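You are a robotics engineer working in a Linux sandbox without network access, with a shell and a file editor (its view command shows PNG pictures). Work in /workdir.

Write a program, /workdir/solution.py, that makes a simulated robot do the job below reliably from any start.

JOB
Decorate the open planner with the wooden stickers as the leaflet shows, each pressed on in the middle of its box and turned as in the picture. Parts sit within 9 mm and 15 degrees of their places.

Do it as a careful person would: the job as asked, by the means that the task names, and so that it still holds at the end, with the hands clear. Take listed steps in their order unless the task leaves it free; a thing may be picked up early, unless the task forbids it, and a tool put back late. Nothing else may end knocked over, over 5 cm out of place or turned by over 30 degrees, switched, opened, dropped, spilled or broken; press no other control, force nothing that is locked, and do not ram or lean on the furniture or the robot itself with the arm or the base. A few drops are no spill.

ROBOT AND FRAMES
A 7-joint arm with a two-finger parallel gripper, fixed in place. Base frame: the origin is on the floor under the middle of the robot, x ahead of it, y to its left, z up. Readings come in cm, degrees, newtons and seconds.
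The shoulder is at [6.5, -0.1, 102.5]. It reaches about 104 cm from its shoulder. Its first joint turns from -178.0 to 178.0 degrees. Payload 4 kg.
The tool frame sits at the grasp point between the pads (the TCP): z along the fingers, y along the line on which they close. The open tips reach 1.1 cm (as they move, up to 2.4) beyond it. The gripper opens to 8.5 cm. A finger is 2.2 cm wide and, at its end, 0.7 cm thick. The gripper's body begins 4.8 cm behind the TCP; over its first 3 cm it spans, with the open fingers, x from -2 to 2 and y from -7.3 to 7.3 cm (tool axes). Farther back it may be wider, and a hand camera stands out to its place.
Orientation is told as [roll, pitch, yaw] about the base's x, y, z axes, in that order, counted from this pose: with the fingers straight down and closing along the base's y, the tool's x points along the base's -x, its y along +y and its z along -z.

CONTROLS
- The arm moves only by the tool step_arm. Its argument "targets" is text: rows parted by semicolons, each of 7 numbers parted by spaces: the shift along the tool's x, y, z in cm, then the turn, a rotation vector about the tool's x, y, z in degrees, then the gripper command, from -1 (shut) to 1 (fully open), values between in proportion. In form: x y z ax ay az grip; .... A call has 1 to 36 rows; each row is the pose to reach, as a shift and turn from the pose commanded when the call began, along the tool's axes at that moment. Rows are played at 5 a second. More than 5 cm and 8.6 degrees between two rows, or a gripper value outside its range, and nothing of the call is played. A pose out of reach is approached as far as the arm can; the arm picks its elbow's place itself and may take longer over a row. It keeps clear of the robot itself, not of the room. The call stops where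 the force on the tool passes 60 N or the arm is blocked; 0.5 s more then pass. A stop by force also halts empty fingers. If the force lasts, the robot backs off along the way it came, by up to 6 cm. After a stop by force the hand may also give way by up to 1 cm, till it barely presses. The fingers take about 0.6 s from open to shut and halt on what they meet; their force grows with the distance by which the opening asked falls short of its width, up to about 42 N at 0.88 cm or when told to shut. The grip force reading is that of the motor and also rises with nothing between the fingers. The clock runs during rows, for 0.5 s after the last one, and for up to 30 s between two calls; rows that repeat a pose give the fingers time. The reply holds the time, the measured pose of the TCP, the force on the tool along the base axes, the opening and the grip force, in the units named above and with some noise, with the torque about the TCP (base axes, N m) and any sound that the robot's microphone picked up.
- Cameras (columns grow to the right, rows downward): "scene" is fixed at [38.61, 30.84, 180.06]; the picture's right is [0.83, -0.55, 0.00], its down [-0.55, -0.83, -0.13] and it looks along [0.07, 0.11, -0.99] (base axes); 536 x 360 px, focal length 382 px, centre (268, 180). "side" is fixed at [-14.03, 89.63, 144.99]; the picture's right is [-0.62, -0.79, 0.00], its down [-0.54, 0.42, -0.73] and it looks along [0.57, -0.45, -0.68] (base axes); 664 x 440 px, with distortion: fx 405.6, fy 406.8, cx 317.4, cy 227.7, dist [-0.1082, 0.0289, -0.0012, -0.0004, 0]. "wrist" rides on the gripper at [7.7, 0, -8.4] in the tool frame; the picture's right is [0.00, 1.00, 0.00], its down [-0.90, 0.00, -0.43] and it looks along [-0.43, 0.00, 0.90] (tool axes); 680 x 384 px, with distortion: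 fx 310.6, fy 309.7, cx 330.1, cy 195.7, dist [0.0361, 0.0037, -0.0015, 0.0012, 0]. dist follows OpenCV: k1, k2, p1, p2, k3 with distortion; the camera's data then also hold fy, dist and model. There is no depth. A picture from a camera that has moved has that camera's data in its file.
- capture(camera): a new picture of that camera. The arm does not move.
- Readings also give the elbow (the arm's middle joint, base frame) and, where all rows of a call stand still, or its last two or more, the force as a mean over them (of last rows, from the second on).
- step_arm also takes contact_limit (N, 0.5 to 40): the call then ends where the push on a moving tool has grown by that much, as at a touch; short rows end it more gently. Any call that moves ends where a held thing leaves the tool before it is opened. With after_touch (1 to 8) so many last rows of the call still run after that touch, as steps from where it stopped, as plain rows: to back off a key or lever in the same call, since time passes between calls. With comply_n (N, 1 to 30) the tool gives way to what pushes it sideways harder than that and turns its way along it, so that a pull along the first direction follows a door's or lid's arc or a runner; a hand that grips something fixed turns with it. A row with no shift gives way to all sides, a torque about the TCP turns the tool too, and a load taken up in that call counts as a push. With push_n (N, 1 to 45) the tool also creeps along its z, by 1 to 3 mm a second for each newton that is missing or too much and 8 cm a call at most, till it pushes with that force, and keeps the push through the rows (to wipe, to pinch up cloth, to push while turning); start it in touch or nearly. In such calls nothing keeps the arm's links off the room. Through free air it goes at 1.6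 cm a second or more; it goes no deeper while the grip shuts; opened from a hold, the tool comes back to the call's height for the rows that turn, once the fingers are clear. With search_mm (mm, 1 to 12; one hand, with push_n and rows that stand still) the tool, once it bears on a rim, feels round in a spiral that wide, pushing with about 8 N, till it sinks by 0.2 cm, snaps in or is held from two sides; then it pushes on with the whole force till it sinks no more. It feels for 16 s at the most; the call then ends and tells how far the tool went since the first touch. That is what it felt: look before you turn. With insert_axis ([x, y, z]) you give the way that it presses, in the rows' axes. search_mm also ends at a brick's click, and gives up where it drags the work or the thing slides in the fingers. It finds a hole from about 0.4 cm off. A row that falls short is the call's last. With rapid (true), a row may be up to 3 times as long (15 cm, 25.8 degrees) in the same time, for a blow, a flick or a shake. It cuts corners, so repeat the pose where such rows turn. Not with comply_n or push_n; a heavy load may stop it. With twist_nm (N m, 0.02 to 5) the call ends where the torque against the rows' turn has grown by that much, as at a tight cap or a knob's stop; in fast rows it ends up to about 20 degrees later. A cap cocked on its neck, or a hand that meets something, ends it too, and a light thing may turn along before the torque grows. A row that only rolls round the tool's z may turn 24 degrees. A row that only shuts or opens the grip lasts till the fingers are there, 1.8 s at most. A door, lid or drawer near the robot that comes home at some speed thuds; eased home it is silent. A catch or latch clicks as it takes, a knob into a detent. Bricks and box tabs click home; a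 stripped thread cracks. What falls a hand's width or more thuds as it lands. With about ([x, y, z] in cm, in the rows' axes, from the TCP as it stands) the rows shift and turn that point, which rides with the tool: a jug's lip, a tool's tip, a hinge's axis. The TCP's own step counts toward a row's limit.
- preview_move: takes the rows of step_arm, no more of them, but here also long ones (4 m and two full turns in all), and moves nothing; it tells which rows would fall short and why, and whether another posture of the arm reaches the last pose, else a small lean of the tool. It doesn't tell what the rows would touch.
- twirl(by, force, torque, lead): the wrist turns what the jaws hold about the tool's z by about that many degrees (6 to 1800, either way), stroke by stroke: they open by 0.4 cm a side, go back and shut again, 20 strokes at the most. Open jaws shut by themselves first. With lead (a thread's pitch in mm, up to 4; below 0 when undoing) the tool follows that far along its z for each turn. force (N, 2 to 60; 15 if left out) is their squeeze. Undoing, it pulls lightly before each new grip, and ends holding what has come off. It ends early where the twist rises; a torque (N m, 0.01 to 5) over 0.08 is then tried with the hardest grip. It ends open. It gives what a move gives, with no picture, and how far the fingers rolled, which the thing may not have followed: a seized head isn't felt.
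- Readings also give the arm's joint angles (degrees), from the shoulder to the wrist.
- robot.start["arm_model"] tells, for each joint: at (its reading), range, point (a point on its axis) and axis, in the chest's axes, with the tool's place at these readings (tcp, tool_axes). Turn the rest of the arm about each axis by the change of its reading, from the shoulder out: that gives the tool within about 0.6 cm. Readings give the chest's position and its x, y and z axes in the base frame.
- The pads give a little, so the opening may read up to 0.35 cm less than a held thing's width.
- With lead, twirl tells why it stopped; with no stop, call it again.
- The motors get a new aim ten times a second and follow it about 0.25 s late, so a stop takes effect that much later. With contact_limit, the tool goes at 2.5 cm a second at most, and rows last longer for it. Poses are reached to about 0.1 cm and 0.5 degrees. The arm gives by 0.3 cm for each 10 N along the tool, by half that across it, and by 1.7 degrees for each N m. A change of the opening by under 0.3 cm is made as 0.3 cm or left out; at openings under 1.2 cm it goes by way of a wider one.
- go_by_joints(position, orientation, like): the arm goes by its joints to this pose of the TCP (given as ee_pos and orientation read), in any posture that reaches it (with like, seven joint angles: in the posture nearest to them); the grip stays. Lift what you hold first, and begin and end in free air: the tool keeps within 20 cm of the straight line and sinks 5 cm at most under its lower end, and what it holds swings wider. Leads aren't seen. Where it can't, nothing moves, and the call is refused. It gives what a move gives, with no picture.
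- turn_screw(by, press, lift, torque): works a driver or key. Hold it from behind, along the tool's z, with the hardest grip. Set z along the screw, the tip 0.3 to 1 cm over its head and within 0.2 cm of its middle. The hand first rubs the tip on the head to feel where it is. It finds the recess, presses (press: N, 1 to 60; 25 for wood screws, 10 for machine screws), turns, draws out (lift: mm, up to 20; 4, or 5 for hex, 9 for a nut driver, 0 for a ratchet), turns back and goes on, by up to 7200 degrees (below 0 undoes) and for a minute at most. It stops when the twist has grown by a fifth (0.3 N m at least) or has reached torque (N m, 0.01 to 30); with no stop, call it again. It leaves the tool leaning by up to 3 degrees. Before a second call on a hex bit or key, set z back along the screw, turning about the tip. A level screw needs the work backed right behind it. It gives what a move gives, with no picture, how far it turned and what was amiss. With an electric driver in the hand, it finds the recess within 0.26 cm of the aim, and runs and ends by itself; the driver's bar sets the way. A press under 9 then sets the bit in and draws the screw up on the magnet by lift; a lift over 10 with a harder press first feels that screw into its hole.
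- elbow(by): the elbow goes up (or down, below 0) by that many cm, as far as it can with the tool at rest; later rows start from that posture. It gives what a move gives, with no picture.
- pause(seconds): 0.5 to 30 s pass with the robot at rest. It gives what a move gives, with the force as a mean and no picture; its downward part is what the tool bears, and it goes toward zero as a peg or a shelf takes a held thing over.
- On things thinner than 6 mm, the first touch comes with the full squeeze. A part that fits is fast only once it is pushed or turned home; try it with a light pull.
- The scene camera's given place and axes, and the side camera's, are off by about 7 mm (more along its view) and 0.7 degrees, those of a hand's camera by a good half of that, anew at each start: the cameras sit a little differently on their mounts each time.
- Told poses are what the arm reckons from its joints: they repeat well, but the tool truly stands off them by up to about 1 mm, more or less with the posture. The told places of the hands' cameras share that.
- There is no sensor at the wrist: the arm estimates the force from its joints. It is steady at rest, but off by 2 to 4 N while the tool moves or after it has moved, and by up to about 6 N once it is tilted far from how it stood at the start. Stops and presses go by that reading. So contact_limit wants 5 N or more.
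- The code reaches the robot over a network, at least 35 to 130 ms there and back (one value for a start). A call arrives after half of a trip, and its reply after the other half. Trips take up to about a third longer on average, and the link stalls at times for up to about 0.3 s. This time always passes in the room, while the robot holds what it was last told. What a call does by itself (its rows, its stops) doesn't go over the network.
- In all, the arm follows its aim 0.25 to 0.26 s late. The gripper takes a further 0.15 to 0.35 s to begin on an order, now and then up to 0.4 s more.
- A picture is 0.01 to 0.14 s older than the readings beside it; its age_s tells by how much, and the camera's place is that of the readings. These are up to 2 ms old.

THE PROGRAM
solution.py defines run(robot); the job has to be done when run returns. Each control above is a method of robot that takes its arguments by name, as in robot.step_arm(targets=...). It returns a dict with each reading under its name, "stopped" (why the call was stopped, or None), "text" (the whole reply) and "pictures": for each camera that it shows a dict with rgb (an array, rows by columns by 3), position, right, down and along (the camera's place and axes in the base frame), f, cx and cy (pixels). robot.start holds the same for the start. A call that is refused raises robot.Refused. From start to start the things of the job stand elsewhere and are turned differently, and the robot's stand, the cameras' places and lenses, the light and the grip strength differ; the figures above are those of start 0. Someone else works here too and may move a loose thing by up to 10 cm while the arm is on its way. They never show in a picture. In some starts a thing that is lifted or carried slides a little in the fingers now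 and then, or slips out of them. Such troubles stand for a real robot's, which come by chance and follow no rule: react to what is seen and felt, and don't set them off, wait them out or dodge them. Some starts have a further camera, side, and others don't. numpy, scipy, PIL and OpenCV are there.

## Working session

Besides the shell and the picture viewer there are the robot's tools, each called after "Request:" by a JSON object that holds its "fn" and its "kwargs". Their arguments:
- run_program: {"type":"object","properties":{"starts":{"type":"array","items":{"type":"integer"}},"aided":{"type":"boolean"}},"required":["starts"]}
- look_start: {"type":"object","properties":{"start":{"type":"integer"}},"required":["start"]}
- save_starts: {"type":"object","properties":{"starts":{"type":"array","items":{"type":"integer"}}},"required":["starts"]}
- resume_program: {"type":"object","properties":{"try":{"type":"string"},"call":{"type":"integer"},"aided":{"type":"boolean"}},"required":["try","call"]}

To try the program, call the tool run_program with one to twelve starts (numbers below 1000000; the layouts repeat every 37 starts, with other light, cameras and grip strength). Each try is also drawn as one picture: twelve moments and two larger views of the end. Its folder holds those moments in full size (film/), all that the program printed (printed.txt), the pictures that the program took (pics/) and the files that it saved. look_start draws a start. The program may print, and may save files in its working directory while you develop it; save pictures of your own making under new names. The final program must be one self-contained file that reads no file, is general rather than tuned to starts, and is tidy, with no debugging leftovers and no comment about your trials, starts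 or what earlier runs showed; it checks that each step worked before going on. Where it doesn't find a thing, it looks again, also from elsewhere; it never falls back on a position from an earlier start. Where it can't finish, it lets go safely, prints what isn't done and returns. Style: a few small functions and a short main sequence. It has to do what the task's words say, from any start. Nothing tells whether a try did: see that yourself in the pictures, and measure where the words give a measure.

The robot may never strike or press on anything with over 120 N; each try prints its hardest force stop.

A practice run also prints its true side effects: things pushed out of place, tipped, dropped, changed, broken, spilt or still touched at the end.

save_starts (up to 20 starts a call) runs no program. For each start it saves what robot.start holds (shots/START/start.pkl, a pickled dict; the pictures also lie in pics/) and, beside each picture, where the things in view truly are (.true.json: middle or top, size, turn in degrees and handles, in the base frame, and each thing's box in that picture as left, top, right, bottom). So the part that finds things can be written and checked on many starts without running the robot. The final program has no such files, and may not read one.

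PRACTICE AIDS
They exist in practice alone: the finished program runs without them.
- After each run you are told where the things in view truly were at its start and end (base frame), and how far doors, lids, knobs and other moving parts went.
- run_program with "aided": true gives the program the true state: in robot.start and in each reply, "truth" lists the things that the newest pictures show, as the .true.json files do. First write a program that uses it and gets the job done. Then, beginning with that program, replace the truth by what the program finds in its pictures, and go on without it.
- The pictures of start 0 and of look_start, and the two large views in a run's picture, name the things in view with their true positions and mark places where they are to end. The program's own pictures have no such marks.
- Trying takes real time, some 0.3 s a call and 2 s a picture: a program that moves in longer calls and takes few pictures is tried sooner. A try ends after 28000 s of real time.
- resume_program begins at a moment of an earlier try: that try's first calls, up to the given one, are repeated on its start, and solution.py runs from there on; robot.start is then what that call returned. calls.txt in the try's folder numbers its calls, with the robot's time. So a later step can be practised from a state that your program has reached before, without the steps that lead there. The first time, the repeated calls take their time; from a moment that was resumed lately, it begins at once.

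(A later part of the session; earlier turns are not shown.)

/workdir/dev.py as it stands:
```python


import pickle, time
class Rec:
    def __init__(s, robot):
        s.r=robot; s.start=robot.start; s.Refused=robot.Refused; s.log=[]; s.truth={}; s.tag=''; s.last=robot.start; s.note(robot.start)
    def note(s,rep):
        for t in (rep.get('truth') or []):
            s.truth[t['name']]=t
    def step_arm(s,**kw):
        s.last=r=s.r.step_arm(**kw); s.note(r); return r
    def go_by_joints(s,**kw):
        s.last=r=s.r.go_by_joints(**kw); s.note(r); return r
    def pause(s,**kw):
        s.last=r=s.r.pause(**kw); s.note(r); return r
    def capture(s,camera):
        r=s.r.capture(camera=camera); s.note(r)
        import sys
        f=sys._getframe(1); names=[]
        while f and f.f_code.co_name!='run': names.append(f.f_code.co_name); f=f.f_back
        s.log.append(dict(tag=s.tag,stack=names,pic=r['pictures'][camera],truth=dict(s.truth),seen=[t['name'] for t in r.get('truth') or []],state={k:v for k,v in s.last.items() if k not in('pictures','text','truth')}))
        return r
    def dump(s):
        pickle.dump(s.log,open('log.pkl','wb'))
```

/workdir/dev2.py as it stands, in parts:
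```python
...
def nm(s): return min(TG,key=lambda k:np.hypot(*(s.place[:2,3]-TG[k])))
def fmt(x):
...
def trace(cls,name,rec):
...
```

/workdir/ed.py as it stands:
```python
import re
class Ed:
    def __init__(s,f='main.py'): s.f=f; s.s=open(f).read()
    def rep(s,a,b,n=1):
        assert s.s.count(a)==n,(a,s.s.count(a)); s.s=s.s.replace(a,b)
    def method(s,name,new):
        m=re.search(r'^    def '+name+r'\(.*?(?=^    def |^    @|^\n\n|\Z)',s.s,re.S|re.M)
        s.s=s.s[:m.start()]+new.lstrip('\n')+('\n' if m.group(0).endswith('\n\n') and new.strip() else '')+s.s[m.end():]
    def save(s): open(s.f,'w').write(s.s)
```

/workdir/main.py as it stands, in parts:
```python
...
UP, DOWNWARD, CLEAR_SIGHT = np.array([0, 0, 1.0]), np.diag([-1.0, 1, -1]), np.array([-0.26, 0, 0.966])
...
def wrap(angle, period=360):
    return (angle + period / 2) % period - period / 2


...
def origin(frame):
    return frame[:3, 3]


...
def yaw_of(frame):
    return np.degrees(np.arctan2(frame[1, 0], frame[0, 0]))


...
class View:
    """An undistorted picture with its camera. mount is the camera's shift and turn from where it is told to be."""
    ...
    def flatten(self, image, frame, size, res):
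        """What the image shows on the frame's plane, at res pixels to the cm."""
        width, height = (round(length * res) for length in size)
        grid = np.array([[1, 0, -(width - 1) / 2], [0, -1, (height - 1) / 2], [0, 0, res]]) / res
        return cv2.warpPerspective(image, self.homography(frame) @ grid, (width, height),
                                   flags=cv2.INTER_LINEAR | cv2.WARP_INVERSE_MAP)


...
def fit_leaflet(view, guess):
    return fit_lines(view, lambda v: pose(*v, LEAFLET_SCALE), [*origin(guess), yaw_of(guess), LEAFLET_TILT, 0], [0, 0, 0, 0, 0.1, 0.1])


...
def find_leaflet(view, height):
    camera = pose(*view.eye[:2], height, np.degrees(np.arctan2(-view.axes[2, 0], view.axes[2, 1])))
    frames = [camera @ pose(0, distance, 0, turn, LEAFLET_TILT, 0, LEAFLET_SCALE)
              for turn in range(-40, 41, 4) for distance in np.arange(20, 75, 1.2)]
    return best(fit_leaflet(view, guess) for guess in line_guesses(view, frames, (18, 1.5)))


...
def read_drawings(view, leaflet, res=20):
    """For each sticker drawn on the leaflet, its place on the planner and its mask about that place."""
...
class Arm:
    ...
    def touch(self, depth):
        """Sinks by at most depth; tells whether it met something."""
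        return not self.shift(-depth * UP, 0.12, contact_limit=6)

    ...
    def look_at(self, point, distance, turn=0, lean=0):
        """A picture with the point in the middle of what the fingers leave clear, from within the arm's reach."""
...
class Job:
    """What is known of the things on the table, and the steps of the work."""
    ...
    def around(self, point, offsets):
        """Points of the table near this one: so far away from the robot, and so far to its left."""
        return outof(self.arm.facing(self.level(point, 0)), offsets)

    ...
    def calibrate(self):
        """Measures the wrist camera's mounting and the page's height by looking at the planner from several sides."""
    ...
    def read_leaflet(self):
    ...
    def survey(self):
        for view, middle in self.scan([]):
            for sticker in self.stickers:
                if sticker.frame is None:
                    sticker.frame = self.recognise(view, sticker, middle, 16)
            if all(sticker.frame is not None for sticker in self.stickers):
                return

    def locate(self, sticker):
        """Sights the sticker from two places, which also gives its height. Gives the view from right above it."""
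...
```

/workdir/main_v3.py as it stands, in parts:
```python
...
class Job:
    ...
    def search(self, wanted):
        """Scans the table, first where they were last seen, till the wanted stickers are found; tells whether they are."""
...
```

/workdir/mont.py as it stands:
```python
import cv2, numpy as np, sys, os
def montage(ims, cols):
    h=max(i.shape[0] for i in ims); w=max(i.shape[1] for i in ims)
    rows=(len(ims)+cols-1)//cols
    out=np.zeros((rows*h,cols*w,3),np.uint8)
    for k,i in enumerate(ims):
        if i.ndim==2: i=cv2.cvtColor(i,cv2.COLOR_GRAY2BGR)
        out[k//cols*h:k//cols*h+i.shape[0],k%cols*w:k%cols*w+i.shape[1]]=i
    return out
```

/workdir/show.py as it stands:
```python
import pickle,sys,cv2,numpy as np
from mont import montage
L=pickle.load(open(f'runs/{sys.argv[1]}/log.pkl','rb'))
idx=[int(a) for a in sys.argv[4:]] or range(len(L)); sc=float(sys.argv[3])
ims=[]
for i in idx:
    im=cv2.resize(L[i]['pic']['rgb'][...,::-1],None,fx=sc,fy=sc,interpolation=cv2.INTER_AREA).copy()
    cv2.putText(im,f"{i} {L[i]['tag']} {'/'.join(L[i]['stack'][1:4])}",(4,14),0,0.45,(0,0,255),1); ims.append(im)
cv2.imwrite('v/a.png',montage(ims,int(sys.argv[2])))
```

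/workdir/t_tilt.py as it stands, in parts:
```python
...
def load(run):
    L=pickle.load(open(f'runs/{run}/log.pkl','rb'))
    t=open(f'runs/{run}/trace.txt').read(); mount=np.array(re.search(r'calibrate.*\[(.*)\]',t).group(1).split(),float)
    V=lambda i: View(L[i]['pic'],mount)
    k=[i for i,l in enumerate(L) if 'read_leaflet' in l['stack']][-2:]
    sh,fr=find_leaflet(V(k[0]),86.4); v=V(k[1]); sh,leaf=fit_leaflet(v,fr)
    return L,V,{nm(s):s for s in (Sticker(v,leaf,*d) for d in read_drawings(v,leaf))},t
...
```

Request:
{"fn": "run_program", "kwargs": {"starts": [1003,1005,1006,1007,1008,1010], "aided": true}}

```text
start 1003: the program ran to its end; ended at 1115 s after 510 calls; force stops 0; side effects: none; picture: runs/035_start1003/film.png
truly, at the start (base frame, cm): open planner middle [33.7, 44.2, 75.2], turned 135.0 degrees; wooden robin sticker middle [-3.3, 67.6, 76.0], turned -54.0 degrees; wooden mint flower sticker middle [0.3, 60.9, 76.0], turned -70.0 degrees; wooden fir tree sticker middle [4.2, 54.4, 76.0], turned -57.0 degrees; wooden orange flower sticker middle [4.2, 71.5, 76.0], turned -66.0 degrees; wooden holly sticker middle [7.5, 64.7, 76.0], turned -51.0 degrees; wooden llama sticker middle [11.5, 58.4, 76.0], turned -64.0 degrees; wooden leaf sticker middle [39.3, 22.3, 76.0], turned -42.0 degrees; wooden wrap presents sticker middle [44.2, 16.7, 76.0], turned -58.0 degrees; wooden lilac flower sticker middle [49.2, 11.0, 76.0], turned -45.0 degrees; wooden star sticker middle [45.7, 27.9, 76.0], turned -54.0 degrees; wooden amber flower sticker middle [50.5, 22.2, 76.0], turned -39.0 degrees; short sticker board middle [47.4, 19.5, 74.9], turned -49.0 degrees
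truly, at the end (base frame, cm): open planner middle [33.7, 44.1, 75.2], turned 135.0 degrees; wooden robin sticker middle [29.8, 45.6, 75.4], turned 134.0 degrees; wooden mint flower sticker middle [36.9, 41.5, 75.4], turned 135.0 degrees; wooden fir tree sticker middle [35.3, 51.3, 75.4], turned 134.0 degrees; wooden orange flower sticker middle [40.4, 45.2, 75.4], turned 135.0 degrees; wooden holly sticker middle [27.2, 43.1, 75.4], turned 135.0 degrees; wooden llama sticker middle [44.0, 41.7, 75.4], turned 134.0 degrees; wooden leaf sticker middle [32.0, 55.1, 75.4], turned 136.0 degrees; wooden wrap presents sticker middle [29.2, 52.2, 75.4], turned 133.0 degrees; wooden lilac flower sticker middle [40.3, 38.2, 75.4], turned 135.0 degrees; wooden star sticker middle [23.1, 45.9, 75.4], turned 135.0 degrees; wooden amber flower sticker middle [33.3, 38.3, 75.4], turned 135.0 degrees; sticker leaflet middle [48.8, 67.9, 87.3], turned -51.0 degrees; short sticker board middle [47.1, 19.7, 74.9], turned -49.0 degrees; long sticker board middle [4.0, 63.2, 74.9], turned -61.0 degrees
ambe 0.1/0 lila 0.1/0 mint 0.1/0 llam 0.0/-1 oran 0.1/0 holl 0.1/0 star 0.7/0 robi 0.2/-1 wrap 0.0/-2 fir  0.1/-1 leaf 0.0/1 
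1115.4 0 slips {'pick': 12, 'press': 11, 'sweep': 0, 'see_b': 2, 'seek_': 4, 'slide': 0, 'play': 0, 'move': 0} 0 0

start 1005: the program ran to its end; ended at 1081 s after 510 calls; force stops 0; side effects: none; picture: runs/035_start1005/film.png
truly, at the start (base frame, cm): open planner middle [43.2, 39.9, 75.2], turned 180.0 degrees; wooden robin sticker middle [9.5, 60.9, 76.0], turned -41.0 degrees; wooden mint flower sticker middle [14.6, 55.2, 76.0], turned -57.0 degrees; wooden fir tree sticker middle [19.8, 49.7, 76.0], turned -44.0 degrees; wooden orange flower sticker middle [15.9, 66.4, 76.0], turned -53.0 degrees; wooden holly sticker middle [20.7, 60.6, 76.0], turned -38.0 degrees; wooden llama sticker middle [26.0, 55.3, 76.0], turned -51.0 degrees; wooden leaf sticker middle [53.7, 15.2, 76.0], turned -32.0 degrees; wooden wrap presents sticker middle [59.6, 10.6, 76.0], turned -48.0 degrees; wooden lilac flower sticker middle [65.5, 5.9, 76.0], turned -35.0 degrees; wooden star sticker middle [59.0, 21.9, 76.0], turned -44.0 degrees; wooden amber flower sticker middle [64.8, 17.2, 76.0], turned -29.0 degrees; long sticker board middle [17.7, 57.9, 74.9], turned -48.0 degrees
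truly, at the end (base frame, cm): open planner middle [43.2, 39.8, 75.2], turned -180.0 degrees; wooden robin sticker middle [39.4, 38.2, 75.4], turned 180.0 degrees; wooden mint flower sticker middle [47.3, 40.3, 75.4], turned 180.0 degrees; wooden fir tree sticker middle [39.2, 46.1, 75.4], turned 179.0 degrees; wooden orange flower sticker middle [47.2, 45.4, 75.4], turned -180.0 degrees; wooden holly sticker middle [39.3, 34.6, 75.4], turned -178.0 degrees; wooden llama sticker middle [52.1, 45.5, 75.4], turned -178.0 degrees; wooden leaf sticker middle [34.2, 46.3, 75.4], turned -179.0 degrees; wooden wrap presents sticker middle [34.3, 42.4, 75.4], turned -177.0 degrees; wooden lilac flower sticker middle [52.1, 40.4, 75.4], turned -179.0 degrees; wooden star sticker middle [34.2, 34.3, 75.4], turned -180.0 degrees; wooden amber flower sticker middle [47.1, 35.4, 75.4], turned -178.0 degrees; sticker leaflet middle [67.6, 57.7, 87.3], turned -38.0 degrees; long sticker board middle [18.1, 57.7, 74.9], turned -48.0 degrees; short sticker board middle [62.3, 13.8, 74.9], turned -39.0 degrees
ambe 0.1/2 lila 0.1/1 mint 0.1/0 llam 0.1/2 oran 0.0/0 holl 0.0/2 star 0.1/0 robi 0.1/0 wrap 0.1/3 fir  0.1/-1 leaf 0.1/1 
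1081.3 0 slips {'pick': 12, 'press': 12, 'sweep': 0, 'see_b': 2, 'seek_': 2, 'slide': 0, 'play': 0, 'move': 0} 0 0

start 1006: the program ran to its end; ended at 1104 s after 513 calls; force stops 0; side effects: none; picture: runs/035_start1006/film.png
truly, at the start (base frame, cm): open planner middle [31.8, 45.6, 75.2], turned 101.0 degrees; wooden robin sticker middle [0.4, 70.5, 76.0], turned -42.0 degrees; wooden mint flower sticker middle [5.4, 64.8, 76.0], turned -58.0 degrees; wooden fir tree sticker middle [10.6, 59.2, 76.0], turned -45.0 degrees; wooden orange flower sticker middle [6.8, 76.0, 76.0], turned -54.0 degrees; wooden holly sticker middle [11.6, 70.1, 76.0], turned -39.0 degrees; wooden llama sticker middle [16.8, 64.7, 76.0], turned -52.0 degrees; wooden leaf sticker middle [42.1, 26.2, 76.0], turned -38.0 degrees; wooden wrap presents sticker middle [47.4, 20.9, 76.0], turned -54.0 degrees; wooden lilac flower sticker middle [52.7, 15.5, 76.0], turned -41.0 degrees; wooden star sticker middle [48.1, 32.2, 76.0], turned -50.0 degrees; wooden amber flower sticker middle [53.3, 26.8, 76.0], turned -35.0 degrees; long sticker board middle [8.6, 67.5, 74.9], turned -49.0 degrees
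truly, at the end (base frame, cm): open planner middle [31.8, 45.7, 75.2], turned 101.0 degrees; wooden robin sticker middle [29.5, 49.0, 75.4], turned 101.0 degrees; wooden mint flower sticker middle [33.0, 41.8, 75.4], turned 102.0 degrees; wooden fir tree sticker middle [37.2, 50.8, 75.4], turned 101.0 degrees; wooden orange flower sticker middle [38.0, 42.9, 75.4], turned 101.0 degrees; wooden holly sticker middle [25.9, 48.5, 75.4], turned 103.0 degrees; wooden llama sticker middle [38.9, 38.1, 75.4], turned 100.0 degrees; wooden leaf sticker middle [36.4, 55.8, 75.4], turned 101.0 degrees; wooden wrap presents sticker middle [32.5, 54.9, 75.4], turned 103.0 degrees; wooden lilac flower sticker middle [34.1, 37.0, 75.4], turned 102.0 degrees; wooden star sticker middle [24.6, 53.4, 75.4], turned 102.0 degrees; wooden amber flower sticker middle [28.2, 41.0, 75.4], turned 101.0 degrees; sticker leaflet middle [56.8, 66.6, 87.3], turned -40.0 degrees; short sticker board middle [50.3, 24.3, 74.9], turned -45.0 degrees; long sticker board middle [8.9, 67.9, 74.9], turned -47.0 degrees
ambe 0.1/0 lila 0.1/1 mint 0.1/1 llam 0.2/-1 oran 0.1/0 holl 0.1/2 star 0.1/1 robi 0.2/0 wrap 0.1/2 fir  0.0/0 leaf 0.1/0 
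1103.5 0 slips {'pick': 11, 'press': 11, 'sweep': 0, 'see_b': 4, 'seek_': 2, 'slide': 2, 'play': 0, 'move': 0} 0 0

start 1007: the program ran to its end; ended at 1156 s after 548 calls; force stops 0; side effects: none; picture: runs/035_start1007/film.png
truly, at the start (base frame, cm): open planner middle [38.3, 52.5, 75.2], turned -128.0 degrees; wooden robin sticker middle [5.4, 71.6, 76.0], turned -37.0 degrees; wooden mint flower sticker middle [10.8, 66.3, 76.0], turned -53.0 degrees; wooden fir tree sticker middle [16.3, 61.2, 76.0], turned -40.0 degrees; wooden orange flower sticker middle [11.4, 77.6, 76.0], turned -49.0 degrees; wooden holly sticker middle [16.5, 72.0, 76.0], turned -34.0 degrees; wooden llama sticker middle [22.1, 67.1, 76.0], turned -47.0 degrees; wooden leaf sticker middle [49.1, 26.1, 76.0], turned -35.0 degrees; wooden wrap presents sticker middle [54.7, 21.1, 76.0], turned -51.0 degrees; wooden lilac flower sticker middle [60.3, 16.1, 76.0], turned -38.0 degrees; wooden star sticker middle [54.8, 32.5, 76.0], turned -47.0 degrees; wooden amber flower sticker middle [60.2, 27.4, 76.0], turned -32.0 degrees; short sticker board middle [57.5, 24.2, 74.9], turned -42.0 degrees
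truly, at the end (base frame, cm): open planner middle [38.3, 52.6, 75.2], turned -128.0 degrees; wooden robin sticker middle [37.3, 48.6, 75.4], turned -129.0 degrees; wooden mint flower sticker middle [40.3, 56.1, 75.4], turned -128.0 degrees; wooden fir tree sticker middle [30.9, 53.4, 75.4], turned -129.0 degrees; wooden orange flower sticker middle [36.4, 59.1, 75.4], turned -129.0 degrees; wooden holly sticker middle [40.0, 46.2, 75.4], turned -128.0 degrees; wooden llama sticker middle [39.4, 62.9, 75.4], turned -129.0 degrees; wooden leaf sticker middle [27.6, 49.6, 75.4], turned -131.0 degrees; wooden wrap presents sticker middle [30.8, 47.1, 75.4], turned -131.0 degrees; wooden lilac flower sticker middle [43.4, 59.9, 75.4], turned -129.0 degrees; wooden star sticker middle [37.1, 42.1, 75.4], turned -128.0 degrees; wooden amber flower sticker middle [44.1, 52.9, 75.4], turned -129.0 degrees; sticker leaflet middle [60.2, 72.3, 87.3], turned -39.0 degrees; long sticker board middle [13.8, 69.1, 74.9], turned -44.0 degrees; short sticker board middle [57.4, 24.2, 74.9], turned -42.0 degrees
ambe 0.1/-1 lila 0.0/-1 mint 0.0/0 llam 0.2/-1 oran 0.1/-1 holl 0.1/0 star 0.1/0 robi 0.1/-1 wrap 0.0/-3 fir  0.1/-1 leaf 0.0/-3 
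1155.6 1 slips {'pick': 12, 'press': 12, 'sweep': 0, 'see_b': 4, 'seek_': 2, 'slide': 2, 'play': 1, 'move': 2} 0 0

start 1008: the program ran to its end; ended at 1168 s after 549 calls; force stops 0; side effects: none; picture: runs/035_start1008/film.png
truly, at the start (base frame, cm): open planner middle [39.7, 46.6, 75.2], turned -108.0 degrees; wooden robin sticker middle [9.1, 75.1, 76.0], turned -68.0 degrees; wooden mint flower sticker middle [11.0, 67.7, 76.0], turned -84.0 degrees; wooden fir tree sticker middle [13.3, 60.5, 76.0], turned -71.0 degrees; wooden orange flower sticker middle [17.3, 77.2, 76.0], turned -80.0 degrees; wooden holly sticker middle [18.9, 69.8, 76.0], turned -65.0 degrees; wooden llama sticker middle [21.2, 62.7, 76.0], turned -78.0 degrees; wooden leaf sticker middle [49.7, 25.6, 76.0], turned -39.0 degrees; wooden wrap presents sticker middle [54.9, 20.2, 76.0], turned -55.0 degrees; wooden lilac flower sticker middle [60.2, 14.8, 76.0], turned -42.0 degrees; wooden star sticker middle [55.8, 31.5, 76.0], turned -51.0 degrees; wooden amber flower sticker middle [60.9, 26.1, 76.0], turned -36.0 degrees; long sticker board middle [15.1, 68.8, 74.9], turned -75.0 degrees
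truly, at the end (base frame, cm): open planner middle [39.5, 46.5, 75.2], turned -109.0 degrees; wooden robin sticker middle [39.8, 42.4, 75.4], turned -109.0 degrees; wooden mint flower sticker middle [40.4, 50.5, 75.4], turned -109.0 degrees; wooden fir tree sticker middle [32.3, 44.8, 75.4], turned -110.0 degrees; wooden orange flower sticker middle [35.6, 52.1, 75.4], turned -110.0 degrees; wooden holly sticker middle [43.2, 41.1, 75.4], turned -110.0 degrees; wooden llama sticker middle [37.1, 56.7, 75.4], turned -110.0 degrees; wooden leaf sticker middle [30.5, 40.2, 75.4], turned -109.0 degrees; wooden wrap presents sticker middle [34.3, 38.9, 75.4], turned -112.0 degrees; wooden lilac flower sticker middle [42.0, 55.1, 75.4], turned -109.0 degrees; wooden star sticker middle [41.9, 36.2, 75.4], turned -109.0 degrees; wooden amber flower sticker middle [44.9, 48.7, 75.4], turned -109.0 degrees; sticker leaflet middle [59.6, 69.0, 87.3], turned -45.0 degrees; short sticker board middle [57.9, 23.1, 74.9], turned -46.0 degrees; long sticker board middle [15.1, 69.2, 74.9], turned -75.0 degrees
ambe 0.1/0 lila 0.1/0 mint 0.1/0 llam 0.1/-1 oran 0.1/-1 holl 0.1/-1 star 0.1/0 robi 0.1/0 wrap 0.1/-3 fir  0.0/-1 leaf 0.1/0 
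1167.6 1 slips {'pick': 12, 'press': 12, 'sweep': 0, 'see_b': 4, 'seek_': 2, 'slide': 2, 'play': 1, 'move': 1} 0 0

start 1010: the program ran to its end; ended at 1096 s after 516 calls; force stops 0; side effects: none; picture: runs/035_start1010/film.png
truly, at the start (base frame, cm): open planner middle [30.9, 53.2, 75.2], turned -111.0 degrees; wooden robin sticker middle [2.3, 73.9, 76.0], turned -38.0 degrees; wooden mint flower sticker middle [7.6, 68.5, 76.0], turned -54.0 degrees; wooden fir tree sticker middle [13.1, 63.3, 76.0], turned -41.0 degrees; wooden orange flower sticker middle [8.3, 79.8, 76.0], turned -50.0 degrees; wooden holly sticker middle [13.4, 74.2, 76.0], turned -35.0 degrees; wooden llama sticker middle [19.0, 69.2, 76.0], turned -48.0 degrees; wooden leaf sticker middle [45.7, 30.0, 76.0], turned -37.0 degrees; wooden wrap presents sticker middle [51.1, 24.8, 76.0], turned -53.0 degrees; wooden lilac flower sticker middle [56.5, 19.6, 76.0], turned -40.0 degrees; wooden star sticker middle [51.6, 36.2, 76.0], turned -49.0 degrees; wooden amber flower sticker middle [56.9, 30.9, 76.0], turned -34.0 degrees; short sticker board middle [54.0, 27.9, 74.9], turned -44.0 degrees
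truly, at the end (base frame, cm): open planner middle [30.9, 53.2, 75.2], turned -111.0 degrees; wooden robin sticker middle [31.0, 49.1, 75.4], turned -111.0 degrees; wooden mint flower sticker middle [31.8, 57.2, 75.4], turned -113.0 degrees; wooden fir tree sticker middle [23.6, 51.9, 75.4], turned -111.0 degrees; wooden orange flower sticker middle [27.2, 59.0, 75.4], turned -111.0 degrees; wooden holly sticker middle [34.4, 47.6, 75.4], turned -111.0 degrees; wooden llama sticker middle [28.9, 63.6, 75.4], turned -111.0 degrees; wooden leaf sticker middle [21.5, 47.2, 75.4], turned -113.0 degrees; wooden wrap presents sticker middle [25.2, 45.8, 75.4], turned -115.0 degrees; wooden lilac flower sticker middle [33.7, 61.7, 75.4], turned -111.0 degrees; wooden star sticker middle [32.8, 42.9, 75.4], turned -111.0 degrees; wooden amber flower sticker middle [36.4, 55.3, 75.4], turned -111.0 degrees; sticker leaflet middle [52.3, 74.6, 87.3], turned -43.0 degrees; long sticker board middle [10.6, 71.5, 74.9], turned -45.0 degrees; short sticker board middle [54.3, 27.6, 74.9], turned -44.0 degrees
ambe 0.1/0 lila 0.1/0 mint 0.1/-2 llam 0.0/0 oran 0.1/0 holl 0.1/0 star 0.1/0 robi 0.0/0 wrap 0.1/-4 fir  0.1/0 leaf 0.1/-2 
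1095.9 0 slips {'pick': 12, 'press': 11, 'sweep': 0, 'see_b': 4, 'seek_': 2, 'slide': 2, 'play': 0, 'move': 0} 0 0
```

```bash
cd /workdir; grep -n "star\|seek_planner\|-> False" runs/035_start1003/trace.txt | cut -c1-190; for r in 1005 1010 1007 1008; do echo == $r; grep " pick " runs/035_start$r/trace.txt | awk '{print $4}' | sort | uniq -d; grep -n -- "-> False" runs/035_start$r/trace.txt | grep -v "touch (1.20" | cut -c1-170; done
```

```text
1:13 #2 seek_planner () -> view o8.53
112:724 #58 locate (star) -> view o0.0 bel <45.6 27.9 76.25 -51> true [45.7, 28.0, 76.0] -54.0 0
113:724 #58 plan_grasp (star) -> (<-0.0 0.0 0.00 -110> 2.66) o0.0
115:741 #58 pick (star <-0.0 0.0 0.00 -110> 2.66) -> True o2.69 bel <45.6 27.9 76.25 -51> true [45.7, 28.0, 76.5] -54.0 0
116:749 #59 follow_planner (view) -> False o2.69<33.4 43.8 75.13 137>
118:756 #59 lay (star <-0.0 0.0 0.00 -110>) -> None o3.67 bel <23.1 45.8 75.20 138> true [23.1, 45.9, 75.4] 135.0 0
119:765 #61 locate (star) -> view o3.67 bel <23.1 45.9 75.65 138> true [23.1, 45.9, 75.4] 135.0 0
120:765 #61 follow_planner (view) -> False o3.67<33.4 43.8 75.13 137>
121:784 #63 seek_planner () -> view o8.53
126:803 #63 press (star) -> True o0.0 bel <23.1 45.9 75.65 138> true [23.1, 45.9, 75.4] 135.0 0
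127:806 #64 stays (star) -> True o0.0 bel <23.1 45.9 75.58 138> true [23.1, 45.9, 75.4] 135.0 0
147:929 #73 follow_planner (view) -> False o3.13<33.5 43.6 75.13 137>
151:946 #75 follow_planner (view) -> False o4.15<33.5 43.6 75.13 137>
152:962 #77 seek_planner () -> view o8.53
182:1110 #89 seek_planner () -> view o8.53
183:1110 #89 inspect () -> None o8.53robi:True<0.0 0.1 0.45 -1> ambe:True<0.0 0.0 0.45 0> holl:True<-0.1 0.1 0.45 -1> fir :True<-0.1 0.0 0.45 -1> oran:True<-0.0 0.1 0.45 -1> mint:True<-0.1 0
== 1005
(amber
116:714 #58 touch (1.30) -> False o0.0 z 75.69
117:715 #58 press (lilac) -> False o0.0 bel <52.1 40.3 75.71 -179> true [52.1, 40.4, 75.4] -179.0 0
== 1010
(holly
44:374 #32 touch (1.50) -> False o3.73 z 75.73
45:374 #32 pick (holly <-0.3 0.2 0.00 55> 2.47) -> False o3.73 bel <11.4 65.9 76.32 -35> true [11.4, 66.0, 76.0] -36.0 0
== 1007
(orang
76:525 #44 play () -> False o0.0stopped in row 1: the held thing left the tool; the commanded pose is now the measured one
77:525 #44 move ([36.3, 59.1, 76.9] -96.04 0.00) -> False o0.0 at [34.4, 60.1, 76.9] j [76.5, 64.8, 34.0, 50.3, -32.2, 72.3, -77.0]
78:525 #44 move ([36.3, 59.1, 76.9] -96.04) -> False o0.0 at [34.4, 60.1, 76.9] j [76.5, 64.8, 34.0, 50.3, -32.2, 72.3, -77.0]
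113:689 #57 stays (mint ) -> False o1.37 bel <40.2 56.0 75.60 -128> true [40.3, 56.1, 75.4] -128.0 0
== 1008
(llama
104:685 #55 stays (mint ) -> False o1.39 bel <40.3 50.6 75.71 -109> true [40.4, 50.5, 75.4] -109.0 0
162:972 #78 play () -> False o0.0stopped in row 9: the held thing left the tool; the commanded pose is now the measured one
163:972 #78 move ([37.2, 56.7, 76.3] -65.00) -> False o0.0 at [31.4, 59.5, 75.8] j [72.5, 60.8, 14.4, 56.4, -14.1, 64.3, -51.7]
```

```bash
cd /workdir && grep "calibrate\|follow_planner\|seek_planner" runs/035_start1003/trace.txt | cut -c1-120 | awk '{printf "%s %s %s %s | ", $2,$(NF-4),$(NF-3)" "$(NF-2),$NF} END{print ""}'; grep calibrate runs/035*/trace.txt | cut -c1-150; grep -n "(amber" runs/035_start1005/trace.txt | cut -c1-150; sed -n 110,122p runs/035_start1005/trace.txt | cut -c1-150;  sed -n 40,52p runs/035_start1010/trace.txt | cut -c1-150; python show.py 035_start1003 3 0.75 1 2 5 58 60 62
```

```text
#2 seek_planner () -> o8.53 | #6 -0.45 -0.45 -0.17 2.03] | #17 True o2.92<33.7 44.3 137> | #19 True o3.94<33.7 44.3 137> | #23 True o2.96<33.4 44.1 138> | #25 True o4.01<33.4 44.1 138> | #29 True o2.55<33.5 44.4 137> | #31 True o3.54<33.6 44.4 138> | #35 True o2.31<33.9 44.1 137> | #37 True o3.26<34.0 44.1 137> | #41 True o2.48<33.7 43.8 137> | #43 True o3.43<33.7 43.8 137> | #47 True o2.65<33.5 44.0 137> | #49 True o3.67<33.5 43.9 138> | #53 True o2.72<33.4 43.8 137> | #55 True o3.77<33.4 43.8 137> | #59 False o2.69<33.4 43.8 137> | #61 False o3.67<33.4 43.8 137> | #63 seek_planner () -> o8.53 | #67 True o2.28<33.5 43.7 137> | #69 True o3.33<33.5 43.6 137> | #73 False o3.13<33.5 43.6 137> | #75 False o4.15<33.5 43.6 137> | #77 seek_planner () -> o8.53 | #78 True o3.09<34.0 44.3 138> | #80 True o4.15<34.0 44.3 138> | #84 True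 o1.8<34.1 44.2 137> | #86 True o2.86<34.1 44.1 138> | #89 seek_planner () -> o8.53 | 
runs/035_start1003/trace.txt:47 #6 calibrate () -> None o8.53<33.7 44.1 75.13 138>[ 0.47 -0.45 -0.45 -0.17 -0.84  2.03]
runs/035_start1005/trace.txt:45 #6 calibrate () -> None o8.5<43.2 39.8 75.21 180>[-0.04  0.16  0.54  0.25  0.19  0.59]
runs/035_start1006/trace.txt:47 #6 calibrate () -> None o8.53<31.8 45.7 75.24 102>[-0.06  0.09 -0.37  0.1  -0.11  0.25]
runs/035_start1007/trace.txt:49 #6 calibrate () -> None o8.51<38.3 52.4 75.15 -128>[ 0.01 -0.49 -0.01  0.27  0.07  0.07]
runs/035_start1008/trace.txt:52 #6 calibrate () -> None o8.51<39.7 46.6 75.26 -108>[-0.49  0.26 -0.2   0.13 -0.38 -0.26]
runs/035_start1010/trace.txt:56 #6 calibrate () -> None o8.51<30.9 53.2 75.22 -111>[-0.03 -0.06  0.53  0.41 -0.06 -0.06]
22:234 #22 locate (amber) -> view o0.0 bel <64.8 17.0 76.26 -28> true [64.8, 17.2, 76.0] -29.0 0
23:234 #22 plan_grasp (amber) -> (<-0.1 -0.3 0.00 -100> 2.94) o0.0
25:249 #22 pick (amber <-0.1 -0.3 0.00 -100> 2.94) -> True o3.01 bel <64.8 17.0 76.26 -28> true [64.8, 17.2, 76.5] -29.0 0
28:263 #23 lay (amber <-0.1 -0.3 0.00 -100>) -> None o1.01 bel <47.1 35.4 75.81 180> true [47.2, 36.0, 75.4] -176.0 0
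29:271 #25 locate (amber) -> view o1.01 bel <47.2 35.9 75.60 -176> true [47.2, 36.0, 75.4] -176.0 0
31:271 #25 plan_grasp (amber) -> (<0.0 -0.1 0.00 15> 2.75) o1.01
33:289 #25 pick (amber <0.0 -0.1 0.00 15> 2.75) -> True o2.76 bel <47.2 35.9 75.60 -176> true [47.2, 35.9, 75.9] -176.0 0
36:300 #26 lay (amber <0.0 -0.1 0.00 15>) -> None o3.71 bel <47.1 35.4 75.26 -180> true [47.1, 35.4, 75.4] -178.0 0
37:309 #28 locate (amber) -> view o3.71 bel <47.1 35.4 75.58 -178> true [47.1, 35.4, 75.4] -178.0 0
43:331 #28 press (amber) -> True o0.0 bel <47.1 35.4 75.58 -178> true [47.1, 35.4, 75.4] -178.0 0
44:334 #29 stays (amber) -> True o0.0 bel <47.1 35.3 75.66 -178> true [47.1, 35.4, 75.4] -178.0 0
684 #56 touch (2.44) -> True o2.73 z 75.25
687 #56 lay (lilac <-0.1 -0.0 0.00 100>) -> None o3.81 bel <52.1 40.3 75.25 180> true [52.1, 40.4, 75.4] -180.0 0
695 #58 locate (lilac) -> view o3.74 bel <52.1 40.3 75.71 -179> true [52.1, 40.4, 75.4] -180.0 0
695 #58 follow_planner (view) -> True o3.74<43.2 39.8 75.21 180>
706 #58 touch (1.30) -> True o0.0 z 75.71
708 push force [-4.6, -2.6, 22.6] at [52.16 40.23 75.66] None
714 #58 touch (1.30) -> False o0.0 z 75.69
715 #58 press (lilac) -> False o0.0 bel <52.1 40.3 75.71 -179> true [52.1, 40.4, 75.4] -179.0 0
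717 #59 stays (lilac) -> True o0.0 bel <52.2 40.2 75.66 -179> true [52.1, 40.4, 75.4] -179.0 0
726 #61 locate (lilac) -> view o0.0 bel <52.1 40.3 75.67 -179> true [52.1, 40.4, 75.4] -179.0 0
726 #61 follow_planner (view) -> True o0.0<43.2 39.7 75.21 180>
736 #61 touch (1.30) -> True o0.0 z 75.72
738 push force [-2.3, -1.2, 21.4] at [52.14 40.3  75.68] None
342 #29 press (amber) -> True o0.0 bel <36.3 55.3 75.58 -111> true [36.4, 55.2, 75.4] -111.0 0
344 #30 stays (amber) -> True o0.0 bel <36.3 55.2 75.67 -111> true [36.4, 55.2, 75.4] -111.0 0
355 #32 locate (holly) -> view o0.0 bel <11.4 65.9 76.32 -35> true [11.4, 66.0, 76.0] -36.0 0
355 #32 plan_grasp (holly) -> (<-0.3 0.2 0.00 55> 2.47) o0.0
374 #32 touch (1.50) -> False o3.73 z 75.73
374 #32 pick (holly <-0.3 0.2 0.00 55> 2.47) -> False o3.73 bel <11.4 65.9 76.32 -35> true [11.4, 66.0, 76.0] -36.0 0
384 #34 locate (holly) -> view o3.68 bel <11.4 66.0 76.26 -35> true [11.4, 66.0, 76.0] -36.0 0
384 #34 plan_grasp (holly) -> (<-0.3 0.2 0.00 55> 2.47) o3.68
396 #34 touch (1.50) -> True o3.68 z 75.77
398 #34 pick (holly <-0.3 0.2 0.00 55> 2.47) -> True o2.53 bel <11.4 66.0 76.26 -35> true [11.4, 66.0, 76.5] -35.0 0
406 #35 follow_planner (view) -> True o2.53<30.9 53.1 75.22 -111>
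412 #35 touch (3.20) -> True o2.53 z 75.27
414 #35 lay (holly <-0.3 0.2 0.00 55>) -> None o3.47 bel <34.4 47.6 75.26 -111> true [34.4, 47.6, 75.4] -111.0 0
```

View /workdir/v/a.png

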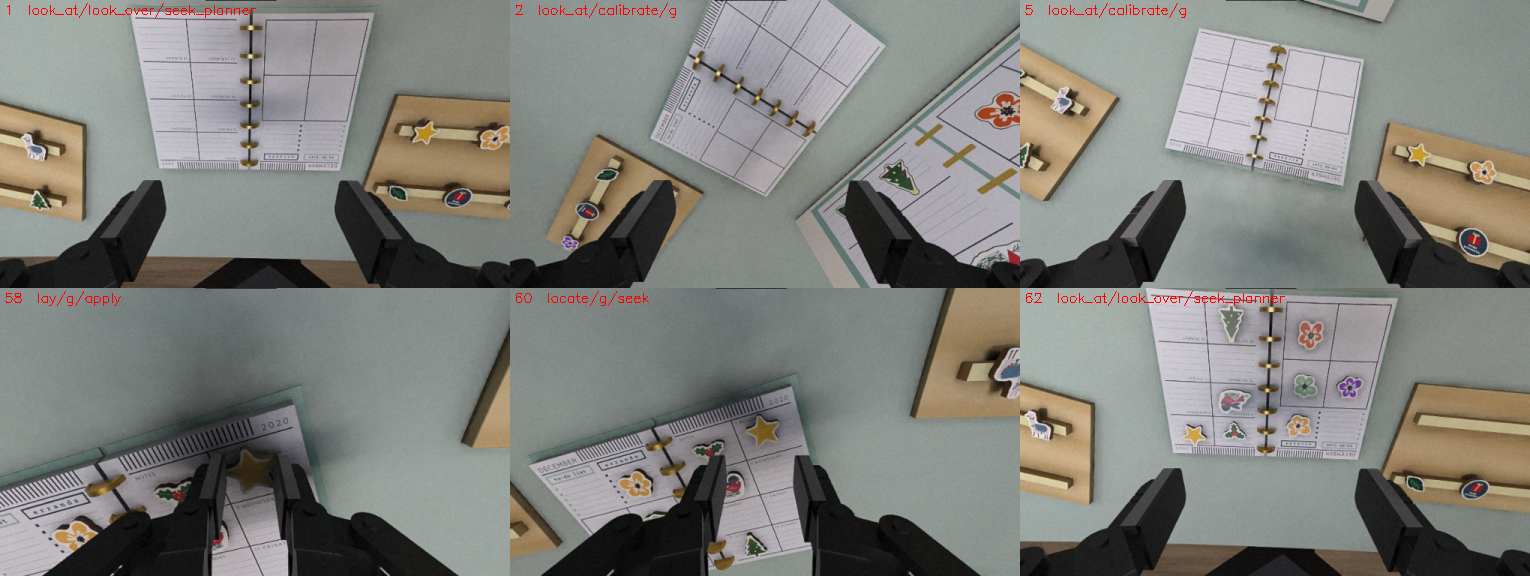

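```bash
cd /workdir && python - <<'E'
from ed import Ed
e=Ed()
e.rep("""            views = [self.arm.look_at(origin(self.planner), *way) for way in ((29, 110, 0), (29, -110, 0), (29, 0, 0), (33, 0, 42))]
""","""            points = self.around(origin(self.planner), ((0, 0), (0, 0), (0, 11), (0, -11), (0, 0)))
            ways = (29, 110), (29, -110), (29, 0), (29, 0), (33, 0, 42)
            views = [self.arm.look_at(point, *way) for point, way in zip(points, ways)]
""")
e.rep("if not arm.touch(1.5) or","if not arm.touch(1.8) or")
e.rep("and arm.touch(1.3) and","and arm.touch(1.7) and")
e.save()
E
cat > x_views.py <<'E'

def real_run(robot):
    job=Job(robot); job.calibrate(); job.read_leaflet(); job.survey(); T=robot.truth
    print(fmt(job.planner),round(yaw_of(job.planner),1),T['open planner']['yaw'],job.arm.mount.round(2),len(job.stickers),sum(s.frame is not None for s in job.stickers))
    for s in job.stickers[:11:3]:
        job.locate(s); t=T[f'wooden {nm(s)} sticker']; print((origin(s.frame)-t['centre']-0.225*UP).round(2),round(wrap(yaw_of(s.frame)-t['yaw']),1),end='; ')
E
cat main.py dev.py dev2.py x_views.py > solution.py
```

```text
(no output)
```

Request:
{"fn": "run_program", "kwargs": {"starts": [1003,17,5], "aided": true}}

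```text
start 1003: the program ran to its end; ended at 216 s after 72 calls; force stops 0; side effects: none; picture: runs/036_start1003/film.png
truly, at the start (base frame, cm): open planner middle [33.7, 44.2, 75.2], turned 135.0 degrees; wooden robin sticker middle [-3.3, 67.6, 76.0], turned -54.0 degrees; wooden mint flower sticker middle [0.3, 60.9, 76.0], turned -70.0 degrees; wooden fir tree sticker middle [4.2, 54.4, 76.0], turned -57.0 degrees; wooden orange flower sticker middle [4.2, 71.5, 76.0], turned -66.0 degrees; wooden holly sticker middle [7.5, 64.7, 76.0], turned -51.0 degrees; wooden llama sticker middle [11.5, 58.4, 76.0], turned -64.0 degrees; wooden leaf sticker middle [39.3, 22.3, 76.0], turned -42.0 degrees; wooden wrap presents sticker middle [44.2, 16.7, 76.0], turned -58.0 degrees; wooden lilac flower sticker middle [49.2, 11.0, 76.0], turned -45.0 degrees; wooden star sticker middle [45.7, 27.9, 76.0], turned -54.0 degrees; wooden amber flower sticker middle [50.5, 22.2, 76.0], turned -39.0 degrees; short sticker board middle [47.4, 19.5, 74.9], turned -49.0 degrees
truly, at the end (base frame, cm): open planner middle [33.7, 44.2, 75.2], turned 135.0 degrees; wooden robin sticker middle [-3.3, 67.6, 76.0], turned -54.0 degrees; wooden mint flower sticker middle [0.3, 60.9, 76.0], turned -70.0 degrees; wooden fir tree sticker middle [4.2, 54.4, 76.0], turned -57.0 degrees; wooden orange flower sticker middle [4.2, 71.5, 76.0], turned -66.0 degrees; wooden holly sticker middle [7.5, 64.7, 76.0], turned -51.0 degrees; wooden llama sticker middle [11.5, 58.4, 76.0], turned -64.0 degrees; wooden leaf sticker middle [39.3, 22.3, 76.0], turned -42.0 degrees; wooden wrap presents sticker middle [44.2, 16.7, 76.0], turned -58.0 degrees; wooden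 lilac flower sticker middle [49.2, 11.0, 76.0], turned -45.0 degrees; wooden star sticker middle [45.7, 27.9, 76.0], turned -54.0 degrees; wooden amber flower sticker middle [50.5, 22.2, 76.0], turned -39.0 degrees; short sticker board middle [47.4, 19.5, 74.9], turned -49.0 degrees
<33.7 44.1 75.12 135> 135.1 135.0 [-0.01 -0.51 -0.45 -0.28  0.53 -0.15] 10 10
[-0.   -0.02 -0.14] -1.0; [ 0.03  0.   -0.04] -1.0; [-0.12 -0.07 -0.04] -0.2; [-0.07 -0.07 -0.04] -0.7; ambe 23.6/-174 lila 28.7/-180 mint 41.3/155 llam 36.5/161 oran 44.7/159 holl 29.1/174 star 29.1/171 robi 39.7/171 wrap 38.7/167 fir  31.3/168 leaf 33.7/-177 
215.5 0 slips {'pick': 0, 'press': 0, 'sweep': 0, 'see_b': 2, 'seek_': 1, 'slide': 0, 'play': 0, 'move': 0} 0 0

start 17: the program ran to its end; ended at 222 s after 72 calls; force stops 0; side effects: none; picture: runs/036_start17/film.png
truly, at the start (base frame, cm): open planner middle [30.3, 49.2, 75.2], turned 89.0 degrees; wooden robin sticker middle [-1.7, 69.6, 76.0], turned -31.0 degrees; wooden mint flower sticker middle [4.2, 64.8, 76.0], turned -47.0 degrees; wooden fir tree sticker middle [10.4, 60.4, 76.0], turned -34.0 degrees; wooden orange flower sticker middle [3.6, 76.1, 76.0], turned -43.0 degrees; wooden holly sticker middle [9.3, 71.2, 76.0], turned -28.0 degrees; wooden llama sticker middle [15.5, 66.9, 76.0], turned -41.0 degrees; wooden leaf sticker middle [42.2, 28.1, 76.0], turned -48.0 degrees; wooden wrap presents sticker middle [46.5, 22.0, 76.0], turned -64.0 degrees; wooden lilac flower sticker middle [50.8, 15.8, 76.0], turned -51.0 degrees; wooden star sticker middle [49.1, 33.1, 76.0], turned -60.0 degrees; wooden amber flower sticker middle [53.3, 26.9, 76.0], turned -45.0 degrees
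truly, at the end (base frame, cm): open planner middle [30.3, 49.2, 75.2], turned 89.0 degrees; wooden robin sticker middle [-1.7, 69.6, 76.0], turned -31.0 degrees; wooden mint flower sticker middle [4.2, 64.8, 76.0], turned -47.0 degrees; wooden fir tree sticker middle [10.4, 60.4, 76.0], turned -34.0 degrees; wooden orange flower sticker middle [3.6, 76.1, 76.0], turned -43.0 degrees; wooden holly sticker middle [9.3, 71.2, 76.0], turned -28.0 degrees; wooden llama sticker middle [15.5, 66.9, 76.0], turned -41.0 degrees; wooden leaf sticker middle [42.2, 28.1, 76.0], turned -48.0 degrees; wooden wrap presents sticker middle [46.5, 22.0, 76.0], turned -64.0 degrees; wooden lilac flower sticker middle [50.8, 15.8, 76.0], turned -51.0 degrees; wooden star sticker middle [49.1, 33.1, 76.0], turned -60.0 degrees; wooden amber flower sticker middle [53.3, 26.9, 76.0], turned -45.0 degrees; short sticker board middle [49.9, 24.5, 74.9], turned -55.0 degrees; sticker leaflet middle [53.1, 65.5, 87.3], turned -47.0 degrees
<30.3 49.1 75.16 89> 89.3 89.0 [-0.34  0.13  0.37  0.16  0.31  0.5 ] 11 11
[ 0.04 -0.07  0.04] -0.0; [-0.05 -0.06 -0.04] -0.0; [-0.06 -0.03  0.07] 1.0; [-0.04 -0.15  0.06] -0.5; ambe 33.1/-134 lila 31.7/-140 mint 33.0/-136 llam 33.5/-130 oran 44.7/-132 holl 24.0/-117 star 34.9/-149 robi 34.7/-120 wrap 38.5/-153 fir  27.3/-123 leaf 30.4/-137 
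222.1 0 slips {'pick': 0, 'press': 0, 'sweep': 0, 'see_b': 2, 'seek_': 1, 'slide': 0, 'play': 0, 'move': 0} 0 0

start 5: the program ran to its end; ended at 205 s after 72 calls; force stops 0; side effects: none; picture: runs/036_start5/film.png
truly, at the start (base frame, cm): open planner middle [39.4, 40.7, 75.2], turned 40.0 degrees; wooden robin sticker middle [9.9, 59.4, 76.0], turned -42.0 degrees; wooden mint flower sticker middle [14.8, 53.7, 76.0], turned -58.0 degrees; wooden fir tree sticker middle [20.0, 48.2, 76.0], turned -45.0 degrees; wooden orange flower sticker middle [16.3, 64.9, 76.0], turned -54.0 degrees; wooden holly sticker middle [21.0, 59.0, 76.0], turned -39.0 degrees; wooden llama sticker middle [26.3, 53.6, 76.0], turned -52.0 degrees; wooden leaf sticker middle [53.8, 15.5, 76.0], turned -38.0 degrees; wooden wrap presents sticker middle [59.1, 10.2, 76.0], turned -54.0 degrees; wooden lilac flower sticker middle [64.5, 4.9, 76.0], turned -41.0 degrees; wooden star sticker middle [59.8, 21.6, 76.0], turned -50.0 degrees; wooden amber flower sticker middle [65.0, 16.2, 76.0], turned -35.0 degrees; long sticker board middle [18.0, 56.4, 74.9], turned -49.0 degrees
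truly, at the end (base frame, cm): open planner middle [39.4, 40.7, 75.2], turned 40.0 degrees; wooden robin sticker middle [9.9, 59.4, 76.0], turned -42.0 degrees; wooden mint flower sticker middle [14.8, 53.7, 76.0], turned -58.0 degrees; wooden fir tree sticker middle [20.0, 48.2, 76.0], turned -45.0 degrees; wooden orange flower sticker middle [16.3, 64.9, 76.0], turned -54.0 degrees; wooden holly sticker middle [21.0, 59.0, 76.0], turned -39.0 degrees; wooden llama sticker middle [26.3, 53.6, 76.0], turned -52.0 degrees; wooden leaf sticker middle [53.8, 15.5, 76.0], turned -38.0 degrees; wooden wrap presents sticker middle [59.1, 10.2, 76.0], turned -54.0 degrees; wooden lilac flower sticker middle [64.5, 4.9, 76.0], turned -41.0 degrees; wooden star sticker middle [59.8, 21.6, 76.0], turned -50.0 degrees; wooden amber flower sticker middle [65.0, 16.2, 76.0], turned -35.0 degrees; short sticker board middle [62.1, 13.2, 74.9], turned -45.0 degrees; sticker leaflet middle [58.5, 60.5, 87.3], turned -43.0 degrees
<39.4 40.8 75.29 40> 40.2 40.0 [ 0.17 -0.21  0.17 -0.1  -0.06 -0.31] 11 11
[-0.07  0.13  0.13] 0.5; [0.02 0.08 0.15] 0.5; [0.05 0.14 0.15] 1.0; [0.04 0.13 0.12] -0.5; ambe 40.3/-75 lila 43.4/-81 mint 27.1/-98 llam 25.0/-92 oran 39.0/-94 holl 21.6/-79 star 33.8/-90 robi 34.9/-82 wrap 36.1/-94 fir  28.2/-85 leaf 26.2/-78 
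205.1 0 slips {'pick': 0, 'press': 0, 'sweep': 0, 'see_b': 2, 'seek_': 1, 'slide': 0, 'play': 0, 'move': 0} 0 0
```

```bash
cd /workdir && cat > t_leaf.py <<'E'
from t_tilt import *
from mont import montage
def leafview(run):
    L=pickle.load(open(f'runs/{run}/log.pkl','rb'))
    t=open(f'runs/{run}/trace.txt').read(); mount=np.array(re.search(r'calibrate.*\[(.*)\]',t).group(1).split(),float)
    k=[i for i,l in enumerate(L) if 'read_leaflet' in l['stack']][-2:]
    sh,fr=find_leaflet(View(L[k[0]]['pic'],mount),86.4); v=View(L[k[1]]['pic'],mount); sh,leaf=fit_leaflet(v,fr)
    return L[k[1]]['pic'],mount,leaf,sh
if __name__=='__main__':
  ims=[]
  for run in sys.argv[1:]:
    p,m,leaf,sh=leafview(run); v=View(p,m); res=20; size=np.array([24.4,18])
    flat=np.clip(v.flatten(v.rgb,leaf,size,res),0,255).astype(np.uint8)[...,::-1].copy()
    D=list(read_drawings(v,leaf))
    for place,mask,_ in D:
        h,w=mask.shape; x=round((place[0,3]+size[0]/2)*res-w/2); y=round((size[1]/2-place[1,3])*res-h/2)
        cv2.drawContours(flat,cv2.findContours(mask.copy(),0,1)[0],-1,(0,0,255),1,offset=(x,y))
    print(run,round(sh,2),len(D)); ims+=[p['rgb'][...,::-1],flat]
  cv2.imwrite('v/a.png',montage(ims,2))
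E
python t_leaf.py 036_start1003 035_start1003
```

```text
036_start1003 1.0 10
035_start1003 1.0 11
```

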